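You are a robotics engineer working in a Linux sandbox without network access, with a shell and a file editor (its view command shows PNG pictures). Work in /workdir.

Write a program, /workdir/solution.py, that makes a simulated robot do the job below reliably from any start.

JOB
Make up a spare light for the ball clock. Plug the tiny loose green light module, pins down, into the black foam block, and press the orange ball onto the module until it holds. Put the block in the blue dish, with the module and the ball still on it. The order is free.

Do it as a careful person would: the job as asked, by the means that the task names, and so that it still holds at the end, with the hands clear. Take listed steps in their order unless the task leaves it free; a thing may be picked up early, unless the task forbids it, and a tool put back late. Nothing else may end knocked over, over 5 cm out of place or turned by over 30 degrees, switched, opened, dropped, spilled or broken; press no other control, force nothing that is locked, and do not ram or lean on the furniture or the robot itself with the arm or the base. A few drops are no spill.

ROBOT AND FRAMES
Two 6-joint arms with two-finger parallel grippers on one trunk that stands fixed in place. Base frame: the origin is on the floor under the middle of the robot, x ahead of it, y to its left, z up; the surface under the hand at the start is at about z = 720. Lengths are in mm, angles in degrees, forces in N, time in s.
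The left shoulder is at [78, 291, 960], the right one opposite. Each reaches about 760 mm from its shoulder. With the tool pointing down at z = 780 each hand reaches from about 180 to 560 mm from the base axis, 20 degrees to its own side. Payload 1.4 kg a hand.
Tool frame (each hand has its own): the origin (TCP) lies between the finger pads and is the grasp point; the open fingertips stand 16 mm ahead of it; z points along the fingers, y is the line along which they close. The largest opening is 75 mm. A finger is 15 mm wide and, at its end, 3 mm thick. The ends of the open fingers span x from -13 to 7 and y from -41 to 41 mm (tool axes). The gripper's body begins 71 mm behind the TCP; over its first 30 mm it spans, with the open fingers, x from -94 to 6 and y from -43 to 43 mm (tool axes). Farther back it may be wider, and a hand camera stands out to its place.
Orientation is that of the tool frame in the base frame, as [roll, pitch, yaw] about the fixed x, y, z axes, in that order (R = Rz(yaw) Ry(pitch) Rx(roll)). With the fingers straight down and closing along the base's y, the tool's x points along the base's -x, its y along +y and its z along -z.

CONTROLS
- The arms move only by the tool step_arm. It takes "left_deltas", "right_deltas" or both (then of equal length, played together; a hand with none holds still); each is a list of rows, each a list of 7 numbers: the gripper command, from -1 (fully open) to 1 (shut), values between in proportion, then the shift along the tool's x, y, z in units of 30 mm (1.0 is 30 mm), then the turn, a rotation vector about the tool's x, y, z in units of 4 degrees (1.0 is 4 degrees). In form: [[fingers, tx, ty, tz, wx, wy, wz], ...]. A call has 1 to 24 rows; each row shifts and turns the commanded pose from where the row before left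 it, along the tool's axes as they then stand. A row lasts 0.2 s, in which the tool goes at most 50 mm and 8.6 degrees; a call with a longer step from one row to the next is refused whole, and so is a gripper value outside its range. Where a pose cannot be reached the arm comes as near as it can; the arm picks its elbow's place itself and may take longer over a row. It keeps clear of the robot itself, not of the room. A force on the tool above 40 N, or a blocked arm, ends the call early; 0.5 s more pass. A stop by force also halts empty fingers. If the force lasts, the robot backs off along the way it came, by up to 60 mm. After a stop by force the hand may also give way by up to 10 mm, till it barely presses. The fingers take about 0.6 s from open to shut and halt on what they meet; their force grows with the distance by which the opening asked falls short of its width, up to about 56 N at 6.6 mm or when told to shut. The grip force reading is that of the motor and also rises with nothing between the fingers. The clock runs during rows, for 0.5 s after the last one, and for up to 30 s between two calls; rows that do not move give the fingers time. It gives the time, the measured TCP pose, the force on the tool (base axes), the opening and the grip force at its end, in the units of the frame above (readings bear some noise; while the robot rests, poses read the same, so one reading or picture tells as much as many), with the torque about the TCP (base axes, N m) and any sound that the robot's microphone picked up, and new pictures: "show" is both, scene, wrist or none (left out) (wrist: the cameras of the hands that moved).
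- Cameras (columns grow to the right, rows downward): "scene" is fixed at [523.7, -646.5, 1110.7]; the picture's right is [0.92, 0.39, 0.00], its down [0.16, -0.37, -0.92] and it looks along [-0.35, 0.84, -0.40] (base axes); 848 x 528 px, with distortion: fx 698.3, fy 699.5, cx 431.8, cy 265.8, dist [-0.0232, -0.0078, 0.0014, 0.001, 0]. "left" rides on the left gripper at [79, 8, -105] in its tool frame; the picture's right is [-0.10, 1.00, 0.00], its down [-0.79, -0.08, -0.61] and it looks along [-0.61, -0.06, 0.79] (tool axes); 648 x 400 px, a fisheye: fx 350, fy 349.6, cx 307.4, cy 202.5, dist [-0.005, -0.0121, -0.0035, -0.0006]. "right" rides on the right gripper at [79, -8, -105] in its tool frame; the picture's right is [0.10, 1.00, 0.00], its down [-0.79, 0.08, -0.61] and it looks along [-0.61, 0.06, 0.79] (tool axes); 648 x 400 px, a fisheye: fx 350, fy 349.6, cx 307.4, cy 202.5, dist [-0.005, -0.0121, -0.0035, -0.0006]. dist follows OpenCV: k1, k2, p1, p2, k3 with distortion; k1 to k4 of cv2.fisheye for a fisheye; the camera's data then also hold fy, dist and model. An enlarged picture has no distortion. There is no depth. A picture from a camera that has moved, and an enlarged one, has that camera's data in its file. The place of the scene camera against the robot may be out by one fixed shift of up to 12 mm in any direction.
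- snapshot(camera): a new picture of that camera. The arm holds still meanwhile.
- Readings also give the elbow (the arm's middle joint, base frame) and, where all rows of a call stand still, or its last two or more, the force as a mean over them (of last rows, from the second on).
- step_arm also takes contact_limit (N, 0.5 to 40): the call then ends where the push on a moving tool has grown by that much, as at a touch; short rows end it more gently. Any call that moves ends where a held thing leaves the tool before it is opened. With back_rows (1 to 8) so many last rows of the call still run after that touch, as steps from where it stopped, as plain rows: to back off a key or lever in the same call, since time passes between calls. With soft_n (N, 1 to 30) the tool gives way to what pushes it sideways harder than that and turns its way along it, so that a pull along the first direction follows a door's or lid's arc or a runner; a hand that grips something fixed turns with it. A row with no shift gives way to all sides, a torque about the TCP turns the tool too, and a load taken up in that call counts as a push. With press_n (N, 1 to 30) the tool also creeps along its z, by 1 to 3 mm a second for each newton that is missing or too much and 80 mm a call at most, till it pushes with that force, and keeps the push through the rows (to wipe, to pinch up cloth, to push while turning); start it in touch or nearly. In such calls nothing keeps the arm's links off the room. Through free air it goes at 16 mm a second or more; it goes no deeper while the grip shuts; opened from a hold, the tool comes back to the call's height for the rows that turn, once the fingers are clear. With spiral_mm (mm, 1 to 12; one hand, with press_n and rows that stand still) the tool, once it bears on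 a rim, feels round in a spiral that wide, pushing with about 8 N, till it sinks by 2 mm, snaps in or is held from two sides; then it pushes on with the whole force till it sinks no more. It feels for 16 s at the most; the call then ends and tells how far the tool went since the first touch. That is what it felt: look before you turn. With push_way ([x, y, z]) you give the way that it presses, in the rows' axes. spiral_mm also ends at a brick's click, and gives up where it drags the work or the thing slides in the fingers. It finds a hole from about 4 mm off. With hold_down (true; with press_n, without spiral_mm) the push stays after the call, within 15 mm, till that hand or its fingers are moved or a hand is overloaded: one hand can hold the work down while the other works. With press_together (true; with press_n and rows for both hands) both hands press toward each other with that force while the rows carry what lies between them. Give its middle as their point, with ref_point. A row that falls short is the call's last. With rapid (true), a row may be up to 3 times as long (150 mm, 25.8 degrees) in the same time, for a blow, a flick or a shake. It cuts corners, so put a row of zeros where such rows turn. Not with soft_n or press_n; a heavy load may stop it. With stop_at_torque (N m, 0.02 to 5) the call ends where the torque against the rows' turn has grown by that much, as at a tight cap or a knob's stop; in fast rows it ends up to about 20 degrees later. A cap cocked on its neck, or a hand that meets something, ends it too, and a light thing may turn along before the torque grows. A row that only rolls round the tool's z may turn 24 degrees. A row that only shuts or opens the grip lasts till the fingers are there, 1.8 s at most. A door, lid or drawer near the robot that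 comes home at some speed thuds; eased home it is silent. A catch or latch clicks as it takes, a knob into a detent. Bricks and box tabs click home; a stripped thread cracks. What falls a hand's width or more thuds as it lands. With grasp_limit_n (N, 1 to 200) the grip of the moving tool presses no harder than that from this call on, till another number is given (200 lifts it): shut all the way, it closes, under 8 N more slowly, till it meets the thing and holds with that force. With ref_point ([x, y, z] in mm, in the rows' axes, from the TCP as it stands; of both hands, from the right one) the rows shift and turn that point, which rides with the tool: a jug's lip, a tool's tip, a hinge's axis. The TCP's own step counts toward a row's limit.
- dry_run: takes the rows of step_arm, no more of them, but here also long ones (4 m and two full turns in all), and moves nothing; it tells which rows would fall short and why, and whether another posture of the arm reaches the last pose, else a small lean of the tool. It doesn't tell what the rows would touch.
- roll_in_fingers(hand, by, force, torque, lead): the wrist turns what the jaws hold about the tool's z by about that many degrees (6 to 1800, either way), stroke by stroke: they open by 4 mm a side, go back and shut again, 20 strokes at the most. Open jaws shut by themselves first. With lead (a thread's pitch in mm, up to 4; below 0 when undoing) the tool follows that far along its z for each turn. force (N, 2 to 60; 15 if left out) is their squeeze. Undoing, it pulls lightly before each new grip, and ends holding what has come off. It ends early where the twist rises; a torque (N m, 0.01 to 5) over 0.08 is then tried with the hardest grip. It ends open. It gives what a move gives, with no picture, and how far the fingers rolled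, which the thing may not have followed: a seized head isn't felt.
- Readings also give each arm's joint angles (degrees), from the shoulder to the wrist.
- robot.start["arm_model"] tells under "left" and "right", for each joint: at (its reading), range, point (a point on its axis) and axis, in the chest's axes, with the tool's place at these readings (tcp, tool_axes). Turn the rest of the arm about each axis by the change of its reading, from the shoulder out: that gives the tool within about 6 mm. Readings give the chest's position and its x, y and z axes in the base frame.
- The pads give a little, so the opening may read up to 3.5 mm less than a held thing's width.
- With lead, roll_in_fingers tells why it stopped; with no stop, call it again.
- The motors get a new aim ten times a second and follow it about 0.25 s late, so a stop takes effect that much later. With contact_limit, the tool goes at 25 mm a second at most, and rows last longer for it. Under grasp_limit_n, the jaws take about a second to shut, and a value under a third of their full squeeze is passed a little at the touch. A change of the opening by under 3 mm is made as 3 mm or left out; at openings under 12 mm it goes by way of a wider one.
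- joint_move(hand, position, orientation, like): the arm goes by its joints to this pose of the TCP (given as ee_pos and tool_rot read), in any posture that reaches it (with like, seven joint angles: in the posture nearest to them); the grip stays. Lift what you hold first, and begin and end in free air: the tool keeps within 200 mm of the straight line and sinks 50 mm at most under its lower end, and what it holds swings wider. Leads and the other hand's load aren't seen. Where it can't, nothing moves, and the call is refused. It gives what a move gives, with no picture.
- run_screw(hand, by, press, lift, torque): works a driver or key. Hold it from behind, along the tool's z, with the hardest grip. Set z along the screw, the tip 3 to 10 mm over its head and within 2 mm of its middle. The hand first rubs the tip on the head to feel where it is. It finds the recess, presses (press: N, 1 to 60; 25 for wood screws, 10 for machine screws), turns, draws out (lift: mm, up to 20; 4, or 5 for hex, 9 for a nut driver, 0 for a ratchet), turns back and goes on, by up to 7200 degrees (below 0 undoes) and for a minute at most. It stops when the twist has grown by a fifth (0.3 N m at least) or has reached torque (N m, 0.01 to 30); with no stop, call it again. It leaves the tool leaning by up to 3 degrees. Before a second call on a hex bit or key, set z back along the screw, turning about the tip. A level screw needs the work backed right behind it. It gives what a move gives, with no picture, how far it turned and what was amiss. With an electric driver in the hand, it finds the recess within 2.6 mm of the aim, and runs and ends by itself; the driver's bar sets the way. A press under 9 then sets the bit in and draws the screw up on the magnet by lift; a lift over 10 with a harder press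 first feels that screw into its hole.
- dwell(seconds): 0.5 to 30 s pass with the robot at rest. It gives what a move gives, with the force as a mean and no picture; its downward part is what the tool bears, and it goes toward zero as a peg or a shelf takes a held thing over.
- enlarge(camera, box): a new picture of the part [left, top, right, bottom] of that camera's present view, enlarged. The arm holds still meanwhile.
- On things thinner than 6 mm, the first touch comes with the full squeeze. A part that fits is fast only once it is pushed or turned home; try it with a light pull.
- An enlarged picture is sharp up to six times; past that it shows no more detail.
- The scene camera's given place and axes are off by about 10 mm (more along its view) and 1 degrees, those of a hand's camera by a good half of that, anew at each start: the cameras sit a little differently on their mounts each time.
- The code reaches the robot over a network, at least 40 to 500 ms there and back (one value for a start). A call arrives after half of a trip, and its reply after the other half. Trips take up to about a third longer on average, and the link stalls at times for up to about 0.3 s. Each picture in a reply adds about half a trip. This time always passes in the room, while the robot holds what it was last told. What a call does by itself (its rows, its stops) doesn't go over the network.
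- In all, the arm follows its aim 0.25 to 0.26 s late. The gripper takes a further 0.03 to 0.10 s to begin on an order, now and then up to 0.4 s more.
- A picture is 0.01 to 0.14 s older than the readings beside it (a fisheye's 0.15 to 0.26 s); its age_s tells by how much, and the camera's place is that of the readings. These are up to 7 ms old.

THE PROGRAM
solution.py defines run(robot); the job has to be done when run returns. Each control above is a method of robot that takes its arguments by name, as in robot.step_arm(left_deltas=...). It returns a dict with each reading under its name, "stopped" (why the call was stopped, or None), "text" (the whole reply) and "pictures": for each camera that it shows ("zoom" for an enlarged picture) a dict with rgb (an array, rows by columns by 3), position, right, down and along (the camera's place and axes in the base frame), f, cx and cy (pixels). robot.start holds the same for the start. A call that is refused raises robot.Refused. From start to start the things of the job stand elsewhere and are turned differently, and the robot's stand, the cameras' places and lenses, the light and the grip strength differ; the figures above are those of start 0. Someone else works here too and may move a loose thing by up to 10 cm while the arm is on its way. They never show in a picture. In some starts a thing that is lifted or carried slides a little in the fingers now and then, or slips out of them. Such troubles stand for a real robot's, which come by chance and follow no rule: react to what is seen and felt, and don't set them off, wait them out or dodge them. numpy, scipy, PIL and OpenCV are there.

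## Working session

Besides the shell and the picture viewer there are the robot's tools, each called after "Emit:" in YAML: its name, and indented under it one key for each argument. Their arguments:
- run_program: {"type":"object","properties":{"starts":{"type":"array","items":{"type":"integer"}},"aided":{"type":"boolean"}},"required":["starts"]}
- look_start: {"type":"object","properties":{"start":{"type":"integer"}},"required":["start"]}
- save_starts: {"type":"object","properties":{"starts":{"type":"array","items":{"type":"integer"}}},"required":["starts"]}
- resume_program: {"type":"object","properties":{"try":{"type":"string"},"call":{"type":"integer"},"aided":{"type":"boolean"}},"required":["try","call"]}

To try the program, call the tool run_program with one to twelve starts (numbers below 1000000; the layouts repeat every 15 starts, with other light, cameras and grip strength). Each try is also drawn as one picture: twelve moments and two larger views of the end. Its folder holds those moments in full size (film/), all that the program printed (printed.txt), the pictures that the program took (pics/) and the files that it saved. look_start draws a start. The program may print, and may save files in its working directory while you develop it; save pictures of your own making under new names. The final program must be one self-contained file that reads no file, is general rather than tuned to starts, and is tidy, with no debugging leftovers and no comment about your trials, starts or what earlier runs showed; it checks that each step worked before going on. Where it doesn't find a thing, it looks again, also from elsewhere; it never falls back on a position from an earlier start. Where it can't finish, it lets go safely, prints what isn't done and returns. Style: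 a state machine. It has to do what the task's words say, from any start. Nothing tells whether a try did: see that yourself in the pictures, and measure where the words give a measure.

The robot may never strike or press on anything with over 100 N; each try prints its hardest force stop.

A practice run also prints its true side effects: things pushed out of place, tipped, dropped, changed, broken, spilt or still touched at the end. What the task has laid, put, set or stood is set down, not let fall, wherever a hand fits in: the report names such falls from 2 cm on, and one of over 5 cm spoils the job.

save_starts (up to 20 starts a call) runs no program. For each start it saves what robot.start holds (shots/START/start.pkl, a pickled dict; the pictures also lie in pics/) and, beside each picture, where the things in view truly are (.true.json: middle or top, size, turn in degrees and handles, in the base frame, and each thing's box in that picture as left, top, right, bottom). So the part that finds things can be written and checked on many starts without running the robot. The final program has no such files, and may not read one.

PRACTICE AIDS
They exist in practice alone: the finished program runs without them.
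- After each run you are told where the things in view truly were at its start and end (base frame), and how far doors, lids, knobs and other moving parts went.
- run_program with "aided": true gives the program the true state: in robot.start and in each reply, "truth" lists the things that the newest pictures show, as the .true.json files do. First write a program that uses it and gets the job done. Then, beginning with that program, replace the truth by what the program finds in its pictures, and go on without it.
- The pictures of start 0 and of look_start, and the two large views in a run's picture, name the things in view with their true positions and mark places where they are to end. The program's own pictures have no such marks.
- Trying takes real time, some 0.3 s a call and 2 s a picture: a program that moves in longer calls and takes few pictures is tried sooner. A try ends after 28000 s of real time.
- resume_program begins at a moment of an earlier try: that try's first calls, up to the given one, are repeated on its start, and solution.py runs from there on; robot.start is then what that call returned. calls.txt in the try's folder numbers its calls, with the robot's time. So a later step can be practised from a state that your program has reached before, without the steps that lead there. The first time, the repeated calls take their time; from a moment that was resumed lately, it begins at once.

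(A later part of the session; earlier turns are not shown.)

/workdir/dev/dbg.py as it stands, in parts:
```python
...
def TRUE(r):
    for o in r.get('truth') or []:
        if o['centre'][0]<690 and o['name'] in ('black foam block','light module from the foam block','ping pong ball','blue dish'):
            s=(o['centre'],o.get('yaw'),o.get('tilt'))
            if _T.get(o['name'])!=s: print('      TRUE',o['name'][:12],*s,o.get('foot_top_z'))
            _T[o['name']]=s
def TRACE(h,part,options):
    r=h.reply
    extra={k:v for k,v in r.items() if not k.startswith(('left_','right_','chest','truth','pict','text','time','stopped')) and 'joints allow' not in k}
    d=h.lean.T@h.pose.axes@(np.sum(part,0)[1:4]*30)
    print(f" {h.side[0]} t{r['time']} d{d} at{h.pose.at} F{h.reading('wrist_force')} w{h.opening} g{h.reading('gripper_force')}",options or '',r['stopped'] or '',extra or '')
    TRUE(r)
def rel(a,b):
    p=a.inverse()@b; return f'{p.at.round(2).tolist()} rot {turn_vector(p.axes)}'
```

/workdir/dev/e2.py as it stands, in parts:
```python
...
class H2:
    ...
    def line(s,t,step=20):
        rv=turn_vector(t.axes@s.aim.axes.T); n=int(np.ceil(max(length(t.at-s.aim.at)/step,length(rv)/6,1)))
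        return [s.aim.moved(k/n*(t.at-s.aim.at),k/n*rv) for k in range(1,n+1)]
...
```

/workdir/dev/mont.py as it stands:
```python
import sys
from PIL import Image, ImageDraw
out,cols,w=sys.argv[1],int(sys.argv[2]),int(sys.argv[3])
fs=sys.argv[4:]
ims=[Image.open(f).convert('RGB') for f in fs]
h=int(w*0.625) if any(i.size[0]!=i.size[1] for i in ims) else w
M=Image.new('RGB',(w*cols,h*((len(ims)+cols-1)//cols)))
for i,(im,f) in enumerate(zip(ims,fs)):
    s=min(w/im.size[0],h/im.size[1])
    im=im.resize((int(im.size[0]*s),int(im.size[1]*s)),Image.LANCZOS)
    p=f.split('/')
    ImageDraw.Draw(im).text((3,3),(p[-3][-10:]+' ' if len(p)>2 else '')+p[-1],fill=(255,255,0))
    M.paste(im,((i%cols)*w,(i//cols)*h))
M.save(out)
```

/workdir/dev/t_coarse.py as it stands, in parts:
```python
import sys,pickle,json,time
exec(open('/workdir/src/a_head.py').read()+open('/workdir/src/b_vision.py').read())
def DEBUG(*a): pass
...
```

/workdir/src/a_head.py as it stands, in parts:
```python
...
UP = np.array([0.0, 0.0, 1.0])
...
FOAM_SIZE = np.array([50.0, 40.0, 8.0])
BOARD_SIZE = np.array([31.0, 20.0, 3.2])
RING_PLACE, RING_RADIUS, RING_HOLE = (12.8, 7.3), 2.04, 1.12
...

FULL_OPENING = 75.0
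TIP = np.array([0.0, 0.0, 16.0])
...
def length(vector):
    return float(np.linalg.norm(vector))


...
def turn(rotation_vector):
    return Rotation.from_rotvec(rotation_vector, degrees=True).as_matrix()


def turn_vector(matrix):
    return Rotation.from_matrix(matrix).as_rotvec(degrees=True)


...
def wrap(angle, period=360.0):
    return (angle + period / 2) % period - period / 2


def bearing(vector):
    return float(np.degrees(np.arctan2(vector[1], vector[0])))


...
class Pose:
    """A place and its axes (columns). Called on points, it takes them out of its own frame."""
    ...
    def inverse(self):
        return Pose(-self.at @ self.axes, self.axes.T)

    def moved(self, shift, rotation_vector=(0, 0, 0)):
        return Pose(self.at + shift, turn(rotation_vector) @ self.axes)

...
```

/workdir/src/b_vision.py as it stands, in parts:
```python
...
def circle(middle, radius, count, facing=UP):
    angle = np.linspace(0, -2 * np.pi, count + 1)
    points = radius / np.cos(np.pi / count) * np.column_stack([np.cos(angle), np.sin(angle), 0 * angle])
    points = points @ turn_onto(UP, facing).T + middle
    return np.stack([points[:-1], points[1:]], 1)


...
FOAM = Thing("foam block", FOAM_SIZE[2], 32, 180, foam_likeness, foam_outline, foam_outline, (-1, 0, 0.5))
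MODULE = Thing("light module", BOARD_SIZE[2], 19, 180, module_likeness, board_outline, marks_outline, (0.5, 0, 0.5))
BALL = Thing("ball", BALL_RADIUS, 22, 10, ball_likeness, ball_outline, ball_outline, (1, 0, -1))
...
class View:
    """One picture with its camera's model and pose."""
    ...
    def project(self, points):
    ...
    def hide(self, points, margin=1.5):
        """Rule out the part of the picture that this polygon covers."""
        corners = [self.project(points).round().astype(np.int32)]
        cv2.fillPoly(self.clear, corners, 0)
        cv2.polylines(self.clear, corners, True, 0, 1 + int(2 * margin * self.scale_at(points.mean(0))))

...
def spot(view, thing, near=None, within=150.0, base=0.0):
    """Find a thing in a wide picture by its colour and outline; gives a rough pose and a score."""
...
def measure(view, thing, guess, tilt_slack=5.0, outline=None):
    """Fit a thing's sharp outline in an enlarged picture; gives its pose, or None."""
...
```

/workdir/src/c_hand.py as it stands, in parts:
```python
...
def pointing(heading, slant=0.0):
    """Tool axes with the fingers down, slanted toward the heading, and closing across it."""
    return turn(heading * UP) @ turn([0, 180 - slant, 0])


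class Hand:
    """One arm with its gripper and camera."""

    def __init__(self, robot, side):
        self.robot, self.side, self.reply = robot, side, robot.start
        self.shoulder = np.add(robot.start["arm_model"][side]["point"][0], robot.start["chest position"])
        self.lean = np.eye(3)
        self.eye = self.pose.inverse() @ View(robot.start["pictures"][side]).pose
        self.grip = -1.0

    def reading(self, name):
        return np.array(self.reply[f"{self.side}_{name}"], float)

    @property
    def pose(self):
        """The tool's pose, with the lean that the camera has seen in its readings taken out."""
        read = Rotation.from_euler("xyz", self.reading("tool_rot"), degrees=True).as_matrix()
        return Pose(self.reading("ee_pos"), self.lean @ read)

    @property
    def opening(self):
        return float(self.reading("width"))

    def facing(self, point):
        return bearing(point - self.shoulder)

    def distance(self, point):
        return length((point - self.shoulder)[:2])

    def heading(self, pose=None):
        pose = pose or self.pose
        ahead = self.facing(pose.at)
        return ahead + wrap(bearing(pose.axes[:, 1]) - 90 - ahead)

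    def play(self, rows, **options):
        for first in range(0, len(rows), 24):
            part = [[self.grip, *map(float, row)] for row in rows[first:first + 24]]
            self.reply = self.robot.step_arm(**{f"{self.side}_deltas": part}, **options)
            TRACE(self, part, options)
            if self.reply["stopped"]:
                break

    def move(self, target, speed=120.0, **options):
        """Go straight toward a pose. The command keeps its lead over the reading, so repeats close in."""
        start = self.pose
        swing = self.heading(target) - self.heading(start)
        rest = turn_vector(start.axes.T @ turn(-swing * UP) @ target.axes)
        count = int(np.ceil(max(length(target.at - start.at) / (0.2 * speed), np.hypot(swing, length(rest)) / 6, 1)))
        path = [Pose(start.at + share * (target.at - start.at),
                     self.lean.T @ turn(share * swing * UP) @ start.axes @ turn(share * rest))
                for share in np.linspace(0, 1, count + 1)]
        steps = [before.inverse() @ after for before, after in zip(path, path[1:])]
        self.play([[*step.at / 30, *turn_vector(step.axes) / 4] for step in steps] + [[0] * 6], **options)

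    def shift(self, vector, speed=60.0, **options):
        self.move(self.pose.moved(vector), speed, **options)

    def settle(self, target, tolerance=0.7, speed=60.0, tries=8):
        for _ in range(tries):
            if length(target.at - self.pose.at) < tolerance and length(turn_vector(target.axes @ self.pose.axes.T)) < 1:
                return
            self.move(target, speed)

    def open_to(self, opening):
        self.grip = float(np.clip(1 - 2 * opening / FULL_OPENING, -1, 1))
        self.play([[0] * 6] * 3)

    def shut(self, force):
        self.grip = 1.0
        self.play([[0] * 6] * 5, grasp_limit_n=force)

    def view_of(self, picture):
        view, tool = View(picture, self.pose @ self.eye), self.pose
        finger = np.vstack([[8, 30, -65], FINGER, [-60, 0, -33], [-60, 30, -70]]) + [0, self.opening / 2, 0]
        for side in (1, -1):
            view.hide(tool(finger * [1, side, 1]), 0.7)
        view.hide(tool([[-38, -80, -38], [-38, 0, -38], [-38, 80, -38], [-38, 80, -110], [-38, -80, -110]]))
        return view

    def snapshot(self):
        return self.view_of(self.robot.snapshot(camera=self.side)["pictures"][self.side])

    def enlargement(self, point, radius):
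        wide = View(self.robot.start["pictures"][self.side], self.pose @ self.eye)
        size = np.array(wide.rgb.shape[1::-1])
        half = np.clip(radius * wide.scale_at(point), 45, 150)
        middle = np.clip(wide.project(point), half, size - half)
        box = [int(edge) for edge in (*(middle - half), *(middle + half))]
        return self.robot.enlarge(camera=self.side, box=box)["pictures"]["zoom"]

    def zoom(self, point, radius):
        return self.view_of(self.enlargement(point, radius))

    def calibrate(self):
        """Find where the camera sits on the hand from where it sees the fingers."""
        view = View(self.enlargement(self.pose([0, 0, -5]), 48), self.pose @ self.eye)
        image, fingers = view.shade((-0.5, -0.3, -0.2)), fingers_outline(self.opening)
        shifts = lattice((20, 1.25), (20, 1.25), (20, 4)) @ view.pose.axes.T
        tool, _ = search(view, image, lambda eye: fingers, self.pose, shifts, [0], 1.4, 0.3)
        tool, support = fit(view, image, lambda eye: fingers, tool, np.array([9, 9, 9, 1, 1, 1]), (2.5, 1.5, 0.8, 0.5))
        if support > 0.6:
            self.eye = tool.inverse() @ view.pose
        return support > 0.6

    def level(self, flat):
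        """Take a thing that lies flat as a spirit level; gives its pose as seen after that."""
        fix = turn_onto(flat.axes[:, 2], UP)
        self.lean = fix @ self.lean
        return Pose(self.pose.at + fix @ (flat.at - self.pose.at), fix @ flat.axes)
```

```bash
cd /workdir && python - <<'EOF'
s=open('src/c_hand.py').read()
a=s.index('class Hand:'); b=s.index('    def view_of')
s=s[:a]+'''class Hand:
    """One arm with its gripper and camera."""

    def __init__(self, robot, side):
        self.robot, self.side, self.reply = robot, side, robot.start
        self.model = robot.start["arm_model"][side]
        self.shoulder = np.add(self.model["point"][0], robot.start["chest position"])
        self.lean = np.eye(3)
        self.aim = self.pose
        self.eye = self.pose.inverse() @ View(robot.start["pictures"][side]).pose
        self.grip = -1.0
        self.sounds = ""

    def reading(self, name):
        return np.array(self.reply[f"{self.side}_{name}"], float)

    @property
    def pose(self):
        """The tool's pose, with the lean that the camera has seen in its readings taken out."""
        read = Rotation.from_euler("xyz", self.reading("tool_rot"), degrees=True).as_matrix()
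        return Pose(self.reading("ee_pos"), self.lean @ read)

    @property
    def opening(self):
        return float(self.reading("width"))

    def facing(self, point):
        return bearing(point - self.shoulder)

    def distance(self, point):
        return length((point - self.shoulder)[:2])

    def heading(self, pose=None):
        pose = pose or self.pose
        ahead = self.facing(pose.at)
        return ahead + wrap(bearing(pose.axes[:, 1]) - 90 - ahead)

    def jacobian(self):
        """The tool's shift and turn for one degree of each joint, as rows."""
        link, rows, model = Pose(self.reply["chest position"]), [], self.model
        for point, axis, rest, angle in zip(model["point"], model["axis"], model["at"], self.reading("joint angles")):
            rows.append([*np.radians(np.cross(link.axes @ axis, self.pose.at - link(point))), *link.axes @ axis])
            spin = turn(np.multiply(axis, angle - rest))
            link = link @ Pose(point - spin @ point, spin)
        return np.array(rows)[DRIVEN_JOINTS]

    def follow(self, path, **options):
        """Lead the command through these poses, one to a row."""
        for first in range(0, len(path), 24):
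            rows = []
            for pose in path[first:first + 24]:
                step, self.aim = self.aim.inverse() @ pose, pose
                rows.append([self.grip, *map(float, step.at / 30), *map(float, turn_vector(step.axes) / 4)])
            self.reply = self.robot.step_arm(**{f"{self.side}_deltas": rows}, **options)
            self.sounds += str(self.reply.get("heard", ""))
            TRACE(self, rows, options)
            if self.reply["stopped"]:
                self.aim = self.pose
                break

    def line_to(self, target, speed):
        start = self.aim
        swing = self.heading(target) - self.heading(start)
        rest = turn_vector(start.axes.T @ turn(-swing * UP) @ target.axes)
        count = int(np.ceil(max(length(target.at - start.at) / (0.2 * speed), np.hypot(swing, length(rest)) / 6, 1)))
        return [Pose(start.at + share * (target.at - start.at), turn(share * swing * UP) @ start.axes @ turn(share * rest))
                for share in np.arange(1, count + 1) / count]

    def move(self, target, speed=120.0):
        self.follow(self.line_to(target, speed) + [target])

    def shift(self, vector, speed=60.0):
        self.move(self.pose.moved(vector), speed)

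    def settle(self, target, tolerance=0.8, tries=5):
        """Close in on a pose with a fading wiggle, which frees the joints from their friction."""
        aim = target
        for _ in range(tries):
            wiggle = JOINT_SLACK @ self.jacobian()
            swings = np.linspace(1.8, 0.4, 8) * (-1) ** np.arange(8)
            self.follow(self.line_to(aim, 60) + [aim.moved(*np.split(swing * wiggle, 2)) for swing in swings] + [aim])
            miss = target.at - self.pose.at
            if length(miss * [1, 1, 0.5]) < tolerance:
                return
            aim = aim.moved(0.5 * miss)

    def nudge(self, target, push=0.0, speed=30.0):
        """Go to a near pose, leading each joint by its slack and by what a push downward bends it."""
        jacobian, pose = self.jacobian(), self.pose
        way = np.linalg.solve(jacobian.T, np.append(target.at - pose.at, turn_vector(target.axes @ pose.axes.T)))
        lead = np.clip(3 * way, -np.abs(JOINT_SLACK), np.abs(JOINT_SLACK)) * 0.8 - push * np.degrees(jacobian[:, 2]) / 1000 / JOINT_STIFFNESS
        self.move(target.moved(*np.split(lead @ jacobian, 2)), speed)

    def open_to(self, opening):
        self.grip = float(np.clip(1 - 2 * opening / FULL_OPENING, -1, 1))
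        self.follow([self.aim] * 3)

    def shut(self, force):
        self.grip = 1.0
        self.follow([self.aim] * 5, grasp_limit_n=force)

'''+s[b:]
s=s.replace('''        self.lean = fix @ self.lean
''','''        self.lean, self.aim = fix @ self.lean, Pose(self.aim.at, fix @ self.aim.axes)
''')
open('src/c_hand.py','w').write(s)
s=open('src/a_head.py').read()
s=s.replace('FULL_OPENING = 75.0','''DRIVEN_JOINTS = [0, 1, 3, 4, 5, 6]
JOINT_SLACK = np.array([0.35, -1.0, 0.7, 0.6, -0.5, 0.5])
JOINT_STIFFNESS = np.array([1.4, 1.4, 1.4, 0.7, 0.2, 0.2])

FULL_OPENING = 75.0''').replace('20.0, 3.2]','20.0, 2.7]')
open('src/a_head.py','w').write(s)
s=open('dev/dbg.py').read()
a=s.index('def TRACE'); b=s.index('def rel')
s=s[:a]+'''_LOG=[]
def TRACE(h,part,options):
    r=h.reply
    extra={k:v for k,v in r.items() if not k.startswith(('left_','right_','chest','truth','pict','text','time','stopped')) and 'joints allow' not in k}
    _LOG.append((h.side,h.jacobian(),np.r_[h.aim.at-h.pose.at,turn_vector(h.aim.axes@h.pose.axes.T)],h.reading('wrist_force'),h.reading('moment')))
    print(f" {h.side[0]} t{r['time']} n{len(part)} at{h.pose.at} lead{h.aim.at-h.pose.at} F{h.reading('wrist_force')} w{h.opening} g{h.reading('gripper_force')}",options or '',r['stopped'] or '',extra or '')
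    TRUE(r)
def SAVE():
    import pickle; pickle.dump(_LOG,open('log.pkl','wb'))
'''+s[b:]
open('dev/dbg.py','w').write(s)
EOF
cat > dev/e3.py <<'EOF'
def look(h,th,near,base=0):
    p,s=spot(h.snapshot(),th,near,base=base)
    return h.level(measure(h.zoom(p.at,th.radius+3),th,p))
def run(robot):
  try:
    TRUE(robot.start); L=Hand(robot,'left'); R=Hand(robot,'right')
    R.grip=0.0; R.move(Pose([300,-300,900],pointing(0))); print(R.calibrate(),R.eye.at)
    m=np.array(_T['light module from the foam block'][0]); f=np.array(_T['black foam block'][0]); b=np.array(_T['ping pong ball'][0])
    L.grip=0.0; L.move(Pose(m+[20,-10,110],pointing(L.facing(m)))); print(L.calibrate(),L.eye.at)
    p,s=spot(L.snapshot(),MODULE,m)
    def grasp(p,h): 
        a=L.facing(p.at); return Pose(p.at+(16-2.7+h)*UP,pointing(a+wrap(p.yaw-a,180)))
    L.move(grasp(p,25)); p=look(L,MODULE,p.at)
    L.open_to(29)
    L.settle(grasp(p,12)); p=look(L,MODULE,p.at); print('in tool',rel(L.pose,p))
    for z in (6,2,0,0): L.nudge(grasp(p,z)); print('miss',grasp(p,z).at-L.pose.at)
    L.shut(15); q=measure(L.zoom(p.at,22),MODULE,p); print('in tool',rel(L.pose,q)); held=L.pose.inverse()@q
    L.shift(30*UP); q=measure(L.zoom(L.pose(held.at),22),MODULE,L.pose@held); print('in tool',rel(L.pose,q)); held=L.pose.inverse()@q
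    a=L.facing(f); L.move(Pose(f+turn(a*UP)@[35,0,0]+(16+22)*UP,pointing(a)),80)
    F,s=spot(L.snapshot(),FOAM,f); F=measure(L.zoom(F.at,35),FOAM,F,0.3)
    def over(F,h,dx=0,dy=0,dyaw=0):
        cur=L.pose@held; y=cur.yaw+wrap(F.yaw-cur.yaw,180)+dyaw
        return Pose(F([dx,dy,2.7+h]),turn(y*UP))@held.inverse()
    def both(F,M):
        z=L.zoom(F.at,38); M=measure(z,MODULE,M); z.hide(M(np.array([[1,1,0],[1,-1,0],[-1,-1,0],[-1,1,0]])*[17,11,0])); F2=measure(z,FOAM,F,0.3) or F
        F2=Pose(z.pose.at+(F2.at-z.pose.at)*.987,F2.axes)
        print('MODULE on foam',rel(F2,M),'tool',rel(L.pose,M)); return F2,M
    def scene(at):
        u,v=View(robot.start['pictures']['scene']).project(at); TRUE(robot.enlarge(camera='scene',box=[int(u-70),int(v-55),int(u+70),int(v+35)]))
    L.settle(over(F,10)); F,M=both(F,L.pose@held)
    for off in ((0,0,40),(0,0,20),(9,0,0),(6,0,0),(0,6,0),(4,0,0),(0,4,0),(3,0,0),(0,2,0),(0,0,0),(0,0,0)):
        print('OFFSET',off); L.sounds=''
        L.settle(over(F,8,*off)); F,M=both(F,L.pose@held)
        for z,push in ((3,0),(0,0),(0,4),(0,10)): L.nudge(over(F,z,*off),push)
        F,M=both(F,L.pose@held)
        if L.sounds: break
        L.nudge(over(F,10,*off))
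    L.nudge(L.pose.moved(15*UP)); F,M=both(F.moved(15*UP),L.pose@held); scene(F.at)
    L.nudge(L.pose.moved(-15*UP),2); L.open_to(29); L.nudge(L.pose.moved(25*UP)); L.shift(60*UP); L.move(Pose([300,300,900],pointing(0)))
    # ball
    HOLD=np.array([-3,0,6.]); ax=pointing(R.facing(b),30)
    def hold(c,ax,h=HOLD): return Pose(c-ax@h,ax)
    R.open_to(75); R.move(hold(b+70*UP,ax)); Bp,s=spot(R.snapshot(),BALL,b); Bp=measure(R.zoom(Bp.at,26),BALL,Bp)
    R.settle(hold(Bp.at+10*UP,ax)); Bp=measure(R.zoom(Bp.at,26),BALL,Bp); R.open_to(50)
    for i in range(3): R.nudge(hold(Bp.at,ax)); print('ball in tool',R.pose.inverse()(Bp.at))
    Bp=measure(R.zoom(Bp.at,26),BALL,Bp); print('ball in tool',R.pose.inverse()(Bp.at)); h0=R.pose.inverse()(Bp.at)*[1,0,1]
    R.shut(7); Bp=measure(R.zoom(Bp.at,26),BALL,Bp) or Bp; print('ball in tool',R.pose.inverse()(Bp.at))
    R.nudge(R.pose.moved(45*UP)); Bp=measure(R.zoom(R.pose(h0),26),BALL,Pose(R.pose(h0))); print('ball in tool',Bp and R.pose.inverse()(Bp.at))
    f=np.array(_T['black foam block'][0]); a=R.facing(f); ax=pointing(a,30)
    R.move(hold(f+turn(a*UP)@[25,0,0]+60*UP,ax,h0),80); v=R.snapshot(); M,s=spot(v,MODULE,f,base=8); print(s)
    M=measure(R.zoom(M.at,24),MODULE,M)
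    for off in (6,4,3,2,0,0):
        print('BALL OFFSET',off); R.sounds=''
        side=turn(a*UP)@[0,off,0]
        R.settle(hold(M.at+side+34*UP,ax,h0)); M=measure(R.zoom(M.at+10*UP,40),MODULE,M) or M
        for z,push in ((28,0),(25,0),(22,0),(19.5,0),(19.5,4),(19.5,8),(19.5,12)):
            R.nudge(hold(M.at+side+z*UP,ax,h0),push); print('ball over module',R.pose(h0)-M.at)
        measure(R.zoom(M.at+10*UP,40),MODULE,M); scene(M.at)
        if R.sounds: break
        R.nudge(hold(M.at+side+36*UP,ax,h0))
    R.nudge(R.pose.moved(25*UP)); R.zoom(R.pose(h0)-10*UP,45); scene(M.at)
  finally: SAVE()
EOF
cat src/a_head.py dev/dbg.py src/b_vision.py src/c_hand.py dev/e3.py > solution.py
```

```text
(no output)
```

Emit:
run_program:
  starts: [0]
  aided: true

```text
start 0: the program ran to its end; ended at 429 s after 276 calls; force stops 0; side effects: ball spare is still touched; picture: runs/010_start0/film.png
truly, at the start (base frame, mm): black foam block middle [396.0, 63.0, 724.0], turned -21.0 degrees; light module from the foam block middle [271.0, 194.0, 724.0], turned 134.0 degrees; blue dish middle [351.0, -160.0, 731.0], turned -145.0 degrees; ping pong ball middle [480.0, -40.0, 740.0], turned -90.0 degrees; tester contact slider middle [497.0, 279.0, 745.0], slid to -0.0 (shut 0.0, open 12.0); cell tester middle [515.0, 310.0, 733.0], turned -90.0 degrees; green carrier board middle [545.0, -355.0, 757.0], turned -86.0 degrees; sleeve offcut middle [622.0, -240.0, 757.0], turned -98.0 degrees; offcut tin middle [635.0, -245.0, 761.0], turned -84.0 degrees; alkaline cell middle [468.0, 440.0, 729.0], turned -90.0 degrees; alkaline cell middle [488.0, 440.0, 729.0], turned -90.0 degrees; small cell tray middle [500.0, 440.0, 726.0], turned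 -90.0 degrees; rechargeable cell middle [508.0, 440.0, 729.0], turned -90.0 degrees; rechargeable cell middle [528.0, 440.0, 729.0], turned -90.0 degrees
truly, at the end (base frame, mm): black foam block middle [394.0, 64.0, 724.0], turned -21.0 degrees; light module from the foam block middle [304.0, 54.0, 724.0], turned 126.0 degrees; blue dish middle [351.0, -160.0, 731.0], turned -145.0 degrees; ping pong ball middle [321.0, 81.0, 784.0], turned -73.0 degrees; tester contact slider middle [497.0, 279.0, 745.0], slid to -0.0 (shut 0.0, open 12.0); cell tester middle [515.0, 310.0, 733.0], turned -90.0 degrees; alkaline cell middle [468.0, 440.0, 729.0], turned -90.0 degrees; alkaline cell middle [488.0, 440.0, 729.0], turned -90.0 degrees; small cell tray middle [500.0, 440.0, 726.0], turned -90.0 degrees; rechargeable cell middle [508.0, 440.0, 729.0], turned -90.0 degrees; rechargeable cell middle [528.0, 440.0, 729.0], turned -90.0 degrees; sponge middle [500.0, 555.0, 736.0]; yellow jumper wire middle [701.0, -6.0, 749.0]; blue jumper wire middle [702.0, -9.0, 753.0]; white jumper wire middle [705.0, -13.0, 756.0]; red flat cell tub middle [480.0, 655.0, 745.0], turned -90.0 degrees
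truly, parts that move: tester contact slider slides from 0 (shut) to 12 (open) mm: -0 at the start, -0 to -0 on the way, -0 at the end
t[306.9  90.9 769. ] lead[0.7 0.9 1.9] F[ 1.1  0.3 -0.8] w39.1 g9.6   
      TRUE ping pong ba [320.0, 81.0, 759.0] -73.0 31 [728.0, 790.0]
 r t405.7 n10 at[306.7  92.4 769.6] lead[ 1.2 -0.2  2.2] F[ 0.1  0.5 -0.2] w39.1 g9.7   
      TRUE ping pong ba [320.0, 82.0, 760.0] -73.0 31 [729.0, 791.0]
 r t408.3 n10 at[306.4  91.7 770.3] lead[1.9 0.2 2.2] F[ 2.6  3.2 -1.3] w39.1 g9.2   
      TRUE ping pong ba [319.0, 82.0, 761.0] -73.0 31 [730.0, 792.0]
 r t410.9 n10 at[308.1  92.2 769.6] lead[ 0.8 -0.3  3.2] F[ 0.2  0.8 -0.1] w39.1 g9.5   
      TRUE ping pong ba [321.0, 82.0, 760.0] -73.0 31 [729.0, 791.0]
 r t413.5 n10 at[307.7  91.7 770.3] lead[ 0.9 -0.   3.1] F[-0.3 -0.9 -0.5] w39.1 g9.9   
      TRUE ping pong ba [320.0, 82.0, 761.0] -73.0 31 [730.0, 792.0]
   fit70 light module sup 0.12 at [304.7  89.1 733.3] yaw 114.9 tilt 4.2
 r t415.1 n4 at[305.7  91.1 761.2] lead[-1.5 -2.5 -4.5] F[1.6 2.4 0.3] w39.1 g9.2   
      TRUE ping pong ba [320.0, 81.0, 752.0] -73.0 31 [721.0, 783.0]
ball over module [-1.9 -0.6 24.3]
 r t416.3 n3 at[309.2  91.6 762.3] lead[ 0.8 -0.8 -1.6] F[-2.1 -3.4  0.4] w39.1 g9.5   
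      TRUE ping pong ba [321.0, 82.0, 753.0] -73.0 31 [722.0, 784.0]
ball over module [ 1.7 -0.2 25.4]
 r t417.6 n4 at[305.8  91.4 754.5] lead[-3.3 -1.9 -3.8] F[-0.9 -0.8  2.2] w39.1 g9.5   
      TRUE ping pong ba [320.0, 81.0, 746.0] -73.0 31 [715.0, 777.0]
ball over module [-1.8 -0.3 17.6]
 r t419.0 n4 at[308.2  92.6 757.1] lead[3.  0.5 3.8] F[ 1.6  1.1 -2. ] w39.1 g10.2   
      TRUE ping pong ba [321.0, 82.0, 748.0] -73.0 31 [717.0, 779.0]
ball over module [ 0.7  0.8 20.2]
 r t420.8 n6 at[303.   87.4 748.5] lead[-3.3 -7.2 -7.8] F[-0.5 -1.3  2.6] w39.1 g10.3   
      TRUE ping pong ba [317.0, 77.0, 740.0] -73.0 32 [709.0, 771.0]
ball over module [-4.6 -4.4 11.5]
 r t422.0 n3 at[304.   86.3 748.4] lead[ -3.7 -11.6 -11. ] F[-2.  -1.9  4. ] w39.1 g9.7   
ball over module [-3.6 -5.5 11.4]
 r t423.4 n4 at[302.5  87.1 747.5] lead[-11.1 -19.9 -23.3] F[-1.4 -2.6  8. ] w39.1 g9.5   
      TRUE ping pong ba [317.0, 77.0, 740.0] -72.0 32 [709.0, 771.0]
ball over module [-5.1 -4.7 10.5]
   fit71 light module sup 0.27 at [308.5  88.  734. ] yaw 124.1 tilt 6.3
 r t426.9 n13 at[308.8  89.9 770.8] lead[ 4.   4.5 10.1] F[-1.5 -1.4 -2.6] w39.1 g9.1   
      TRUE ping pong ba [320.0, 81.0, 761.0] -73.0 32 [730.0, 792.0]
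 r t428.4 n5 at[309.8  90.  793.7] lead[ 1.4  3.8 10.3] F[ 0.4  0.3 -2.6] w39.1 g9.9   
      TRUE ping pong ba [321.0, 81.0, 784.0] -73.0 32 [753.0, 815.0]
```

```bash
cd /workdir && grep -n -E "OFFSET|MODULE|snap|in tool|miss" runs/010_start0/printed.txt | cut -c1-150 | head -60; grep -c . runs/010_start0/printed.txt
```

```text
18:in tool [0.32, 0.2, 26.35] rot [-180.     0.4   -0.3]
20:miss [ 3.4 -2.3  1.4]
22:miss [-1.   1.   0.7]
24:miss [-1.7  0.3 -0.1]
26:miss [-1.2  1.  -0.2]
30:in tool [1.07, 0.04, 13.7] rot [179.9  -0.1  -0.1]
34:in tool [1.12, 0.06, 13.58] rot [180.   -0.   -0.1]
49:MODULE on foam [1.53, -0.6, 9.8] rot [-0.1 -0.8 -0.1] tool [1.34, 0.01, 13.26] rot [-179.9   -0.1    0.5]
50:OFFSET (0, 0, 40)
63:MODULE on foam [-1.89, -0.74, 9.5] rot [ 0.2 -0.3 39.8] tool [1.38, 0.01, 13.22] rot [-179.8   -0.1    0.8]
73:MODULE on foam [0.92, -2.98, -0.91] rot [-0.2 -0.5 40.1] tool [1.41, 0.02, 13.16] rot [-179.7   -0.     0.7]
76:OFFSET (0, 0, 20)
83:MODULE on foam [-0.37, -0.66, 10.12] rot [ 0.2 -0.4 19.8] tool [1.3, 0.02, 13.3] rot [-179.8   -0.1    0.5]
95:MODULE on foam [4.72, -4.3, -3.74] rot [-0.7 -1.1 20.1] tool [1.37, 0.05, 13.14] rot [-179.8   -0.1    0.4]
98:OFFSET (9, 0, 0)
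111:MODULE on foam [7.26, 1.15, 10.64] rot [ 0.3 -0.3  0.1] tool [1.34, 0.04, 13.21] rot [-179.7   -0.1    0.4]
123:MODULE on foam [15.87, -1.94, -6.28] rot [-0.5 -1.7 -0.1] tool [1.38, 0.04, 13.15] rot [-179.8   -0.     0.3]
127:OFFSET (6, 0, 0)
138:MODULE on foam [5.38, -0.72, 9.45] rot [ 0.1 -0.7  0.2] tool [1.36, 0.05, 13.15] rot [-179.8   -0.1    0.4]
149:MODULE on foam [11.65, -3.2, -5.72] rot [-0.4 -1.6 -0.1] tool [1.39, 0.04, 13.12] rot [-179.7   -0.2    0.4]
152:OFFSET (0, 6, 0)
165:MODULE on foam [2.66, 7.63, 6.75] rot [ 0.2 -0.9 -0.1] tool [1.33, 0.0, 13.29] rot [-179.8   -0.1    0.4]
176:MODULE on foam [6.16, 3.17, -5.23] rot [-0.7 -1.6  0. ] tool [1.4, 0.04, 13.08] rot [-179.8   -0.1    0.4]
179:OFFSET (4, 0, 0)
192:MODULE on foam [2.36, -0.11, 10.48] rot [ 0.2 -0.4 -0.2] tool [1.32, 0.01, 13.3] rot [-179.8   -0.1    0.4]
203:MODULE on foam [10.97, -3.31, -5.02] rot [-0.5 -1.8 -0.3] tool [1.36, 0.02, 13.21] rot [-179.8   -0.1    0.4]
206:OFFSET (0, 4, 0)
217:MODULE on foam [-0.82, 4.13, 9.87] rot [ 0.1 -0.7 -0.1] tool [1.37, 0.04, 13.13] rot [-179.7   -0.1    0.4]
228:MODULE on foam [5.46, 2.2, -5.47] rot [-0.5 -1.4 -0.2] tool [1.39, 0.02, 13.16] rot [-179.8   -0.1    0.4]
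231:OFFSET (3, 0, 0)
242:MODULE on foam [1.75, -0.29, 10.13] rot [ 0.3 -0.3 -0.1] tool [1.33, 0.01, 13.3] rot [-179.8   -0.1    0.5]
253:MODULE on foam [11.48, -3.7, -7.38] rot [-0.7 -2.3  0. ] tool [1.37, 0.03, 13.16] rot [-179.7   -0.1    0.4]
256:OFFSET (0, 2, 0)
269:MODULE on foam [-0.96, 3.15, 9.22] rot [ 0.4 -0.7 -0.1] tool [1.35, 0.01, 13.26] rot [-179.7   -0.1    0.5]
280:MODULE on foam [4.3, -1.99, -6.04] rot [-0.7 -1.5  0.1] tool [1.39, 0.03, 13.13] rot [-179.7   -0.1    0.5]
283:OFFSET (0, 0, 0)
290:MODULE on foam [-0.7, 0.26, 10.98] rot [ 0.4 -0.6  0.1] tool [1.37, 0.05, 13.14] rot [-179.7   -0.1    0.4]
301:MODULE on foam [4.88, -1.65, -5.91] rot [-0.1 -1.7  0. ] tool [1.4, 0.02, 13.13] rot [-179.7   -0.1    0.5]
304:OFFSET (0, 0, 0)
317:MODULE on foam [-1.11, 0.52, 10.11] rot [ 0.5 -0.7 -0.2] tool [1.35, 0.01, 13.23] rot [-179.7   -0.1    0.5]
328:MODULE on foam [7.36, -3.51, -10.51] rot [-0.6 -2.5  0. ] tool [1.4, 0.01, 13.14] rot [-179.8   -0.1    0.5]
335:MODULE on foam [-0.23, 2.5, 19.12] rot [ 0.5 -0.9 -0.3] tool [1.31, 0.03, 13.29] rot [-179.8   -0.1    0.4]
354:ball in tool [-5.2  0.9  5.1]
356:ball in tool [-3. -1.  7.]
358:ball in tool [-2.1  0.9  6.4]
360:ball in tool [-1.6 -0.4  6.2]
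364:ball in tool [-5.8  0.5  5.1]
368:ball in tool None
373:BALL OFFSET 6
406:BALL OFFSET 4
441:BALL OFFSET 3
476:BALL OFFSET 2
506:BALL OFFSET 0
538:BALL OFFSET 0
574
```

```bash
cd /workdir && sed -n '35,75p;283,340p' runs/010_start0/printed.txt | cut -c1-150; cd runs/010_start0; python ../../dev/mont.py ../../dev/a.png 3 500 fit_007.jpg fit_009.jpg fit_011.jpg fit_019.jpg fit_049.jpg fit_051.jpg
```

```text
 l t34.0 n15 at[426.9  43.8 769.2] lead[-2.3 -1.  -7.2] F[-1.3  1.5  1.3] w19.4 g12.3   
      TRUE light module [431.0, 51.0, 756.0] 142.0 0 [752.0, 760.0]
   fit5 foam block sup 1.00 at [390.9  54.  727.2] yaw 162.1 tilt 0.1
 l t37.2 n12 at[392.   52.9 756.8] lead[-0.1  0.8 -3.3] F[-3.4  3.2  0.4] w19.4 g12.1   
      TRUE light module [395.0, 60.0, 743.0] 159.0 0 [739.0, 747.0]
 l t39.8 n10 at[391.   53.9 753.4] lead[ 0.8  0.2 -1.5] F[ 2.7 -2.  -0.6] w19.4 g12.7   
      TRUE light module [393.0, 61.0, 740.0] 159.0 1 [735.0, 744.0]
 l t42.5 n10 at[390.   54.8 753.4] lead[ 2.3 -0.9 -1.5] F[-4.9  3.7  1.8] w19.4 g12.5   
 l t45.0 n10 at[393.2  54.4 755.5] lead[ 0.  -1.  -3.5] F[-2.9  2.2 -1.1] w19.4 g13.2   
      TRUE light module [395.0, 60.0, 742.0] 159.0 1 [738.0, 746.0]
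 l t47.6 n10 at[390.  55. 752.] lead[ 2.6 -2.  -1. ] F[-0.9 -0.1 -0.3] w19.4 g13.0   
      TRUE light module [392.0, 61.0, 738.0] 159.0 1 [734.0, 743.0]
   fit6 light module sup 1.00 at [388.7  55.5 738.7] yaw 161.9 tilt 0.7
   fit7 foam block sup 0.54 at [392.9  53.4 726.7] yaw 162.4 tilt 0.1
MODULE on foam [1.53, -0.6, 9.8] rot [-0.1 -0.8 -0.1] tool [1.34, 0.01, 13.26] rot [-179.9   -0.1    0.5]
OFFSET (0, 0, 40)
 l t51.6 n16 at[391.   57.1 754.7] lead[-0.  -2.3 -1.5] F[ 3.4 -2.6 -1.2] w19.4 g12.3   
      TRUE light module [391.0, 62.0, 741.0] -161.0 1 [737.0, 745.0]
 l t54.2 n10 at[390.5  54.8 755.6] lead[ 0.5 -1.2 -3.1] F[ 0.2 -0.2 -0.1] w19.4 g12.5   
      TRUE light module [391.0, 61.0, 742.0] -161.0 1 [738.0, 746.0]
 l t56.8 n10 at[388.   55.3 753.3] lead[ 3.2 -1.7 -2. ] F[-4.2  3.3 -0.6] w19.4 g12.5   
      TRUE light module [389.0, 61.0, 740.0] -161.0 1 [736.0, 744.0]
 l t59.4 n10 at[392.2  53.2 754.7] lead[ 0.5  0.2 -3.4] F[-1.4  0.  -0.1] w19.4 g12.8   
      TRUE light module [392.0, 58.0, 741.0] -161.0 1 [737.0, 745.0]
 l t61.9 n10 at[392.3  54.7 753.4] lead[-0.2 -0.5 -2.8] F[-0.7  0.1  0.3] w19.4 g12.7   
      TRUE light module [392.0, 60.0, 740.0] -161.0 1 [736.0, 744.0]
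   fit8 light module sup 0.99 at [391.   54.2 740.2] yaw -158.2 tilt 0.4
   fit9 foam block sup 0.50 at [394.5  52.9 726.9] yaw 162.3 tilt 0.1
MODULE on foam [-1.89, -0.74, 9.5] rot [ 0.2 -0.3 39.8] tool [1.38, 0.01, 13.22] rot [-179.8   -0.1    0.8]
 l t63.3 n3 at[388.4  54.7 750.5] lead[-1.8 -1.8 -3.4] F[ 1.7 -1.2 -0.2] w19.4 g13.0   
      TRUE light module [389.0, 61.0, 737.0] -161.0 1 [733.0, 741.0]
 l t64.5 n3 at[391.3  55.5 749.5] lead[-0.7  0.5 -8.1] F[-2.9  1.   1.6] w19.4 g13.3   
      TRUE light module [391.0, 60.0, 736.0] -161.0 0 [732.0, 740.0]
 l t65.9 n4 at[388.1  55.4 744.9] lead[ -5.4   4.2 -13.8] F[-2.   1.5  4.2] w19.4 g12.6   
      TRUE light module [389.0, 62.0, 732.0] -161.0 1 [728.0, 736.0]
 l t67.0 n3 at[389.5  57.3 744.5] lead[ -6.8   8.9 -16.9] F[-1.1  0.   5. ] w19.4 g12.8   
   fit10 light module sup 0.97 at [388.2  56.9 731.3] yaw -157.8 tilt 0.5
   fit11 foam block sup 0.12 at [390.2  53.7 731.6] yaw 162.3 tilt 0.1
MODULE on foam [0.92, -2.98, -0.91] rot [-0.2 -0.5 40.1] tool [1.41, 0.02, 13.16] rot [-179.7   -0.     0.7]
 l t69.4 n8 at[386.1  53.6 759.6] lead[ 3.4 -3.5  5.5] F[ 1.  -0.1 -1.8] w19.4 g12.7   
      TRUE light module [387.0, 60.0, 746.0] -161.0 1 [742.0, 750.0]
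OFFSET (0, 0, 0)
 l t218.6 n10 at[373.7  59.8 785.4] lead[ 1.6  0.3 -2. ] F[ 1.5 -0.4 -0.3] w19.4 g12.3   
      TRUE light module [376.0, 66.0, 772.0] 159.0 1 [767.0, 776.0]
 l t221.2 n10 at[375.3  59.9 785. ] lead[ 0.8  0.3 -2.6] F[ 3.  -3.3 -1.4] w19.4 g12.4   
      TRUE light module [377.0, 65.0, 771.0] 159.0 1 [767.0, 775.0]
   fit44 light module sup 1.00 at [373.9  60.3 771.9] yaw 162.2 tilt 0.7
   fit45 foam block sup 0.33 at [374.4  60.9 759.2] yaw 162.3 tilt 0.1
MODULE on foam [-0.7, 0.26, 10.98] rot [ 0.4 -0.6  0.1] tool [1.37, 0.05, 13.14] rot [-179.7   -0.1    0.4]
 l t222.6 n3 at[371.9  59.5 781.3] lead[ 0.3  1.7 -4.9] F[ 1.  -0.4 -0.3] w19.4 g12.9   
      TRUE light module [374.0, 67.0, 768.0] 159.0 1 [764.0, 772.0]
 l t223.8 n3 at[373.9  60.8 780.6] lead[-0.1  3.9 -9. ] F[ 3.5 -2.7 -0.1] w19.4 g12.6   
      TRUE light module [375.0, 66.0, 767.0] 159.0 1 [763.0, 771.0]
 l t224.9 n3 at[368.8  62.9 771.2] lead[-1.6  3.3 -9.3] F[-0.3 -0.1  0.8] w19.4 g12.5   
      TRUE light module [372.0, 70.0, 758.0] 159.0 2 [754.0, 763.0]
 l t225.9 n2 at[369.9  63.6 769.6] lead[ 1.5  2.4 -7.2] F[-2.4  2.1  1.1] w19.4 g12.9   
      TRUE light module [372.0, 69.0, 757.0] 159.0 2 [752.0, 761.0]
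   fit46 light module sup 1.00 at [368.3  64.2 756.5] yaw 162.1 tilt 1.6
   fit47 foam block sup 0.18 at [373.5  61.3 761. ] yaw 162.3 tilt 0.1
MODULE on foam [4.88, -1.65, -5.91] rot [-0.1 -1.7  0. ] tool [1.4, 0.02, 13.13] rot [-179.7   -0.1    0.5]
 l t228.1 n7 at[374.6  58.5 794.2] lead[ 1.9 -0.6  1.7] F[ 5.5 -3.3 -1.4] w19.4 g12.5   
      TRUE light module [377.0, 65.0, 780.0] 159.0 1 [776.0, 784.0]
OFFSET (0, 0, 0)
 l t230.7 n10 at[371.7  60.3 789.7] lead[ 1.8  0.5 -3. ] F[-0.2 -0.2 -0.7] w19.4 g12.2   
      TRUE light module [374.0, 66.0, 776.0] 159.0 1 [772.0, 780.0]
 l t233.3 n10 at[372.3  61.6 787.8] lead[ 2.  -0.6 -2.6] F[-2.2  1.5 -1.3] w19.4 g12.4   
      TRUE light module [375.0, 68.0, 774.0] 159.0 1 [770.0, 778.0]
 l t235.9 n10 at[374.1  60.4 788. ] lead[ 0.8  0.2 -3.3] F[-1.9  0.5 -0.8] w19.4 g12.4   
      TRUE light module [376.0, 66.0, 774.0] 159.0 0 [770.0, 779.0]
 l t238.4 n10 at[373.5  59.6 786.9] lead[ 1.1  1.2 -2.9] F[-0.7  0.2 -0.2] w19.4 g12.3   
      TRUE light module [375.0, 65.0, 773.0] 159.0 0 [769.0, 777.0]
 l t241.0 n10 at[373.8  60.3 787.5] lead[ 0.8  1.1 -3.6] F[-1.   1.   0.9] w19.4 g12.1   
      TRUE light module [376.0, 66.0, 774.0] 159.0 1 [770.0, 778.0]
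   fit48 light module sup 1.00 at [372.4  60.7 774.3] yaw 161.9 tilt 0.9
   fit49 foam block sup 0.31 at [372.5  61.3 762.4] yaw 162.3 tilt 0.1
MODULE on foam [-1.11, 0.52, 10.11] rot [ 0.5 -0.7 -0.2] tool [1.35, 0.01, 13.23] rot [-179.7   -0.1    0.5]
 l t242.2 n2 at[371.5  60.4 784.7] lead[ 0.2  0.  -0.9] F[ 4.1 -1.7 -1.4] w19.4 g12.5   
      TRUE light module [374.0, 67.0, 771.0] 159.0 1 [767.0, 775.0]
 l t243.4 n3 at[371.   62.9 781.3] lead[ 0.8  2.2 -6.2] F[ 0.3 -0.7  0.9] w19.4 g12.4   
      TRUE light module [373.0, 68.0, 768.0] 159.0 1 [764.0, 772.0]
 l t244.4 n2 at[370.1  61.  780.1] lead[-0.4  1.6 -9.9] F[-0.8  1.6  1.3] w19.4 g13.1   
      TRUE light module [373.0, 68.0, 767.0] 159.0 1 [763.0, 771.0]
 l t245.8 n4 at[366.4  66.7 768.2] lead[ 0.6  3.7 -8.7] F[-4.4  3.   1.8] w19.4 g12.7   
      TRUE light module [368.0, 72.0, 755.0] 159.0 2 [751.0, 760.0]
   fit50 light module sup 1.00 at [364.7  67.4 755.1] yaw 162.2 tilt 2.4
   fit51 foam block sup 0.15 at [371.7  62.1 764.2] yaw 162.3 tilt 0.1
MODULE on foam [7.36, -3.51, -10.51] rot [-0.6 -2.5  0. ] tool [1.4, 0.01, 13.14] rot [-179.8   -0.1    0.5]
 l t248.4 n9 at[370.5  58.8 796.5] lead[ 2.9 -2.1  2.7] F[-0.2  0.5 -2.2] w19.4 g12.1   
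      TRUE light module [373.0, 65.0, 782.0] 159.0 1 [778.0, 786.0]
 l t249.9 n5 at[370.5  59.4 814.9] lead[ 3.  -2.8  4. ] F[ 1.1 -0.2 -2.7] w19.4 g12.5   
      TRUE light module [373.0, 66.0, 801.0] 159.0 1 [796.0, 805.0]
   fit52 light module sup 1.00 at [369.1  59.8 801.6] yaw 161.8 tilt 1.0
   fit53 foam block sup 0.33 at [369.8  59.6 780.4] yaw 162.0 tilt 0.1
MODULE on foam [-0.23, 2.5, 19.12] rot [ 0.5 -0.9 -0.3] tool [1.31, 0.03, 13.29] rot [-179.8   -0.1    0.4]
 l t252.3 n7 at[367.2  60.8 796.8] lead[-1.2  2.3 -8.8] F[-0.4  1.   1.4] w19.4 g13.2   
      TRUE light module [370.0, 67.0, 784.0] 159.0 2 [779.0, 788.0]
 l t253.7 n3 at[367.2  61.2 796.4] lead[-1.2  1.9 -8.4] F[-2.6  1.1  2.2] w29.2 g0.1   
      TRUE light module [318.0, 76.0, 724.0] 126.0 0 [720.0, 728.0]
 l t255.8 n8 at[367.2  61.3 824.4] lead[ 3.  -2.3  4.3] F[ 0.3 -0.1 -2.5] w29.2 g0.0   
```

View /workdir/dev/a.png

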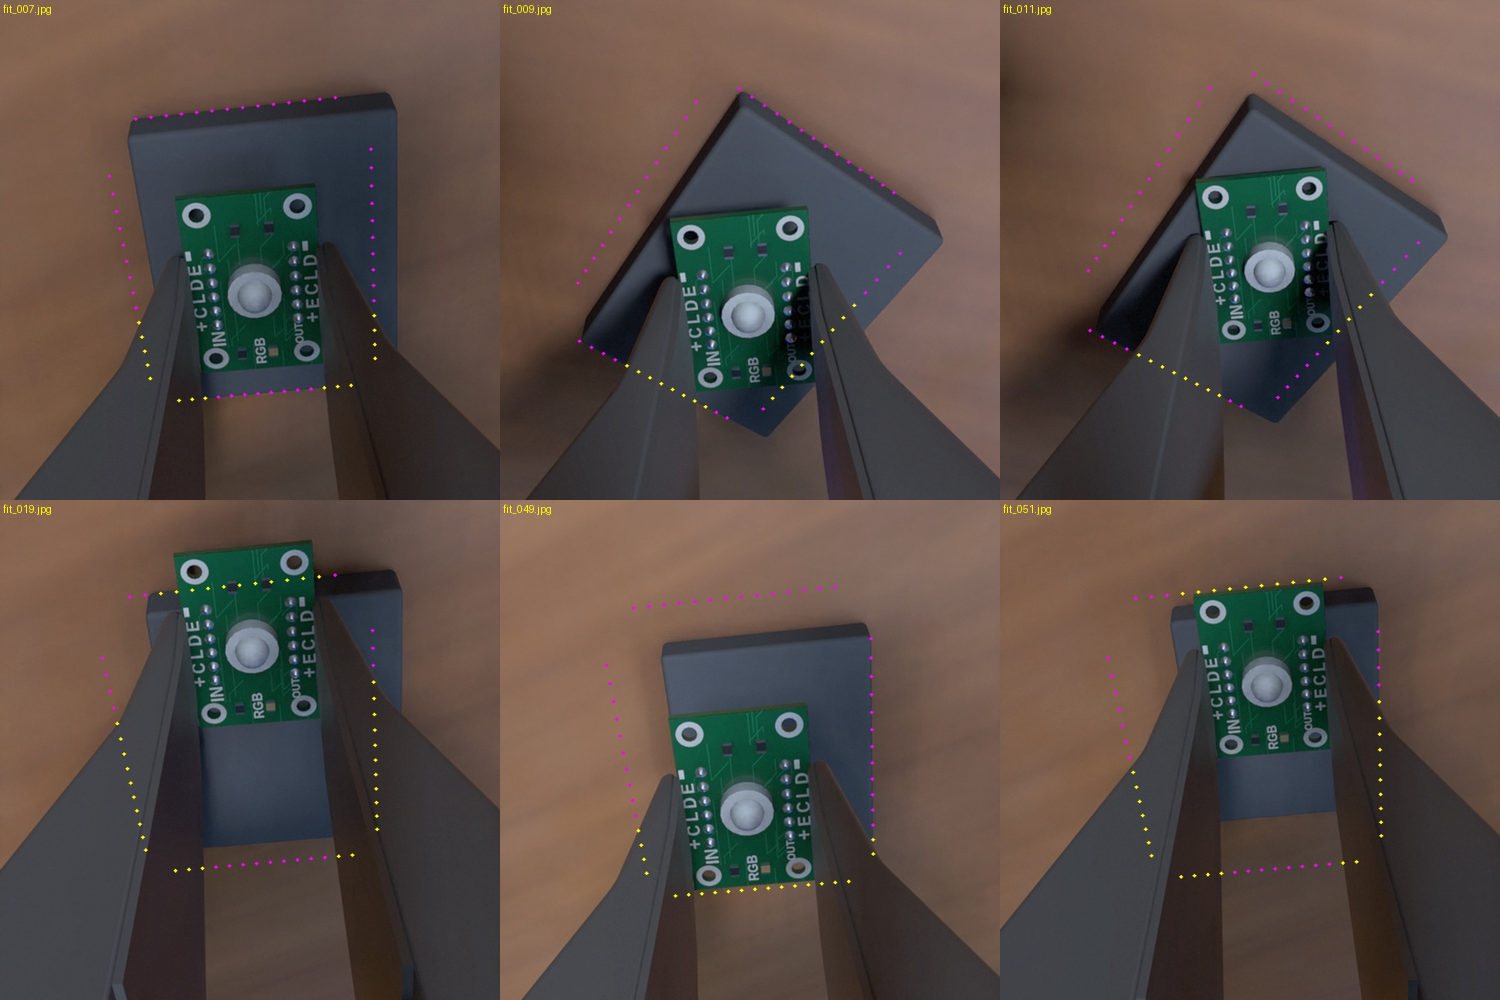

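```bash
cd /workdir && cat > dev/t_k.py <<'EOF'
import pickle,sys,numpy as np,cv2
np.set_printoptions(precision=2,suppress=True,linewidth=200)
L=pickle.load(open(sys.argv[1],'rb'))
im=np.full((600,1800,3),255,'u1')
for r,side in enumerate(('left','right')):
    D=[x for x in L if x[0]==side]
    lead=np.array([np.linalg.solve(x[1].T,x[2]) for x in D])
    tau=np.array([-(np.degrees(x[1][:,:3])@x[3]/1000+x[1][:,3:]@x[4]) for x in D])
    for j in range(6):
        print(side,j,'slope',np.polyfit(lead[:,j],tau[:,j],1),'corr',np.corrcoef(lead[:,j],tau[:,j])[0,1].round(2),'std',lead[:,j].std().round(2),tau[:,j].std().round(2))
        cx,cy=150+300*j,150+300*r
        cv2.line(im,(cx-140,cy),(cx+140,cy),(200,200,200)); cv2.line(im,(cx,cy-140),(cx,cy+140),(200,200,200))
        for a,b in zip(lead[:,j],tau[:,j]): cv2.circle(im,(int(cx+a*60),int(cy-b*60)),2,(0,0,200),-1)
cv2.imwrite('dev/a.png',im)
EOF
python dev/t_k.py runs/010_start0/log.pkl
```

```text
left 0 slope [0.25 0.02] corr 0.16 std 0.14 0.2
left 1 slope [ 0.34 -0.18] corr 0.38 std 0.58 0.52
left 2 slope [ 0.6  -0.13] corr 0.27 std 0.38 0.86
left 3 slope [0.07 0.01] corr 0.04 std 0.36 0.64
left 4 slope [ 0.12 -0.03] corr 0.26 std 0.21 0.1
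left 5 slope [-0.01  0.01] corr -0.03 std 0.17 0.05
right 0 slope [0.19 0.01] corr 0.1 std 0.12 0.24
right 1 slope [1.22 0.05] corr 0.89 std 0.78 1.06
right 2 slope [ 1.19 -0.03] corr 0.66 std 0.5 0.89
right 3 slope [ 0.18 -0.13] corr 0.31 std 0.8 0.46
right 4 slope [ 0.05 -0.  ] corr 0.13 std 0.23 0.09
right 5 slope [0.08 0.  ] corr 0.31 std 0.17 0.04
```

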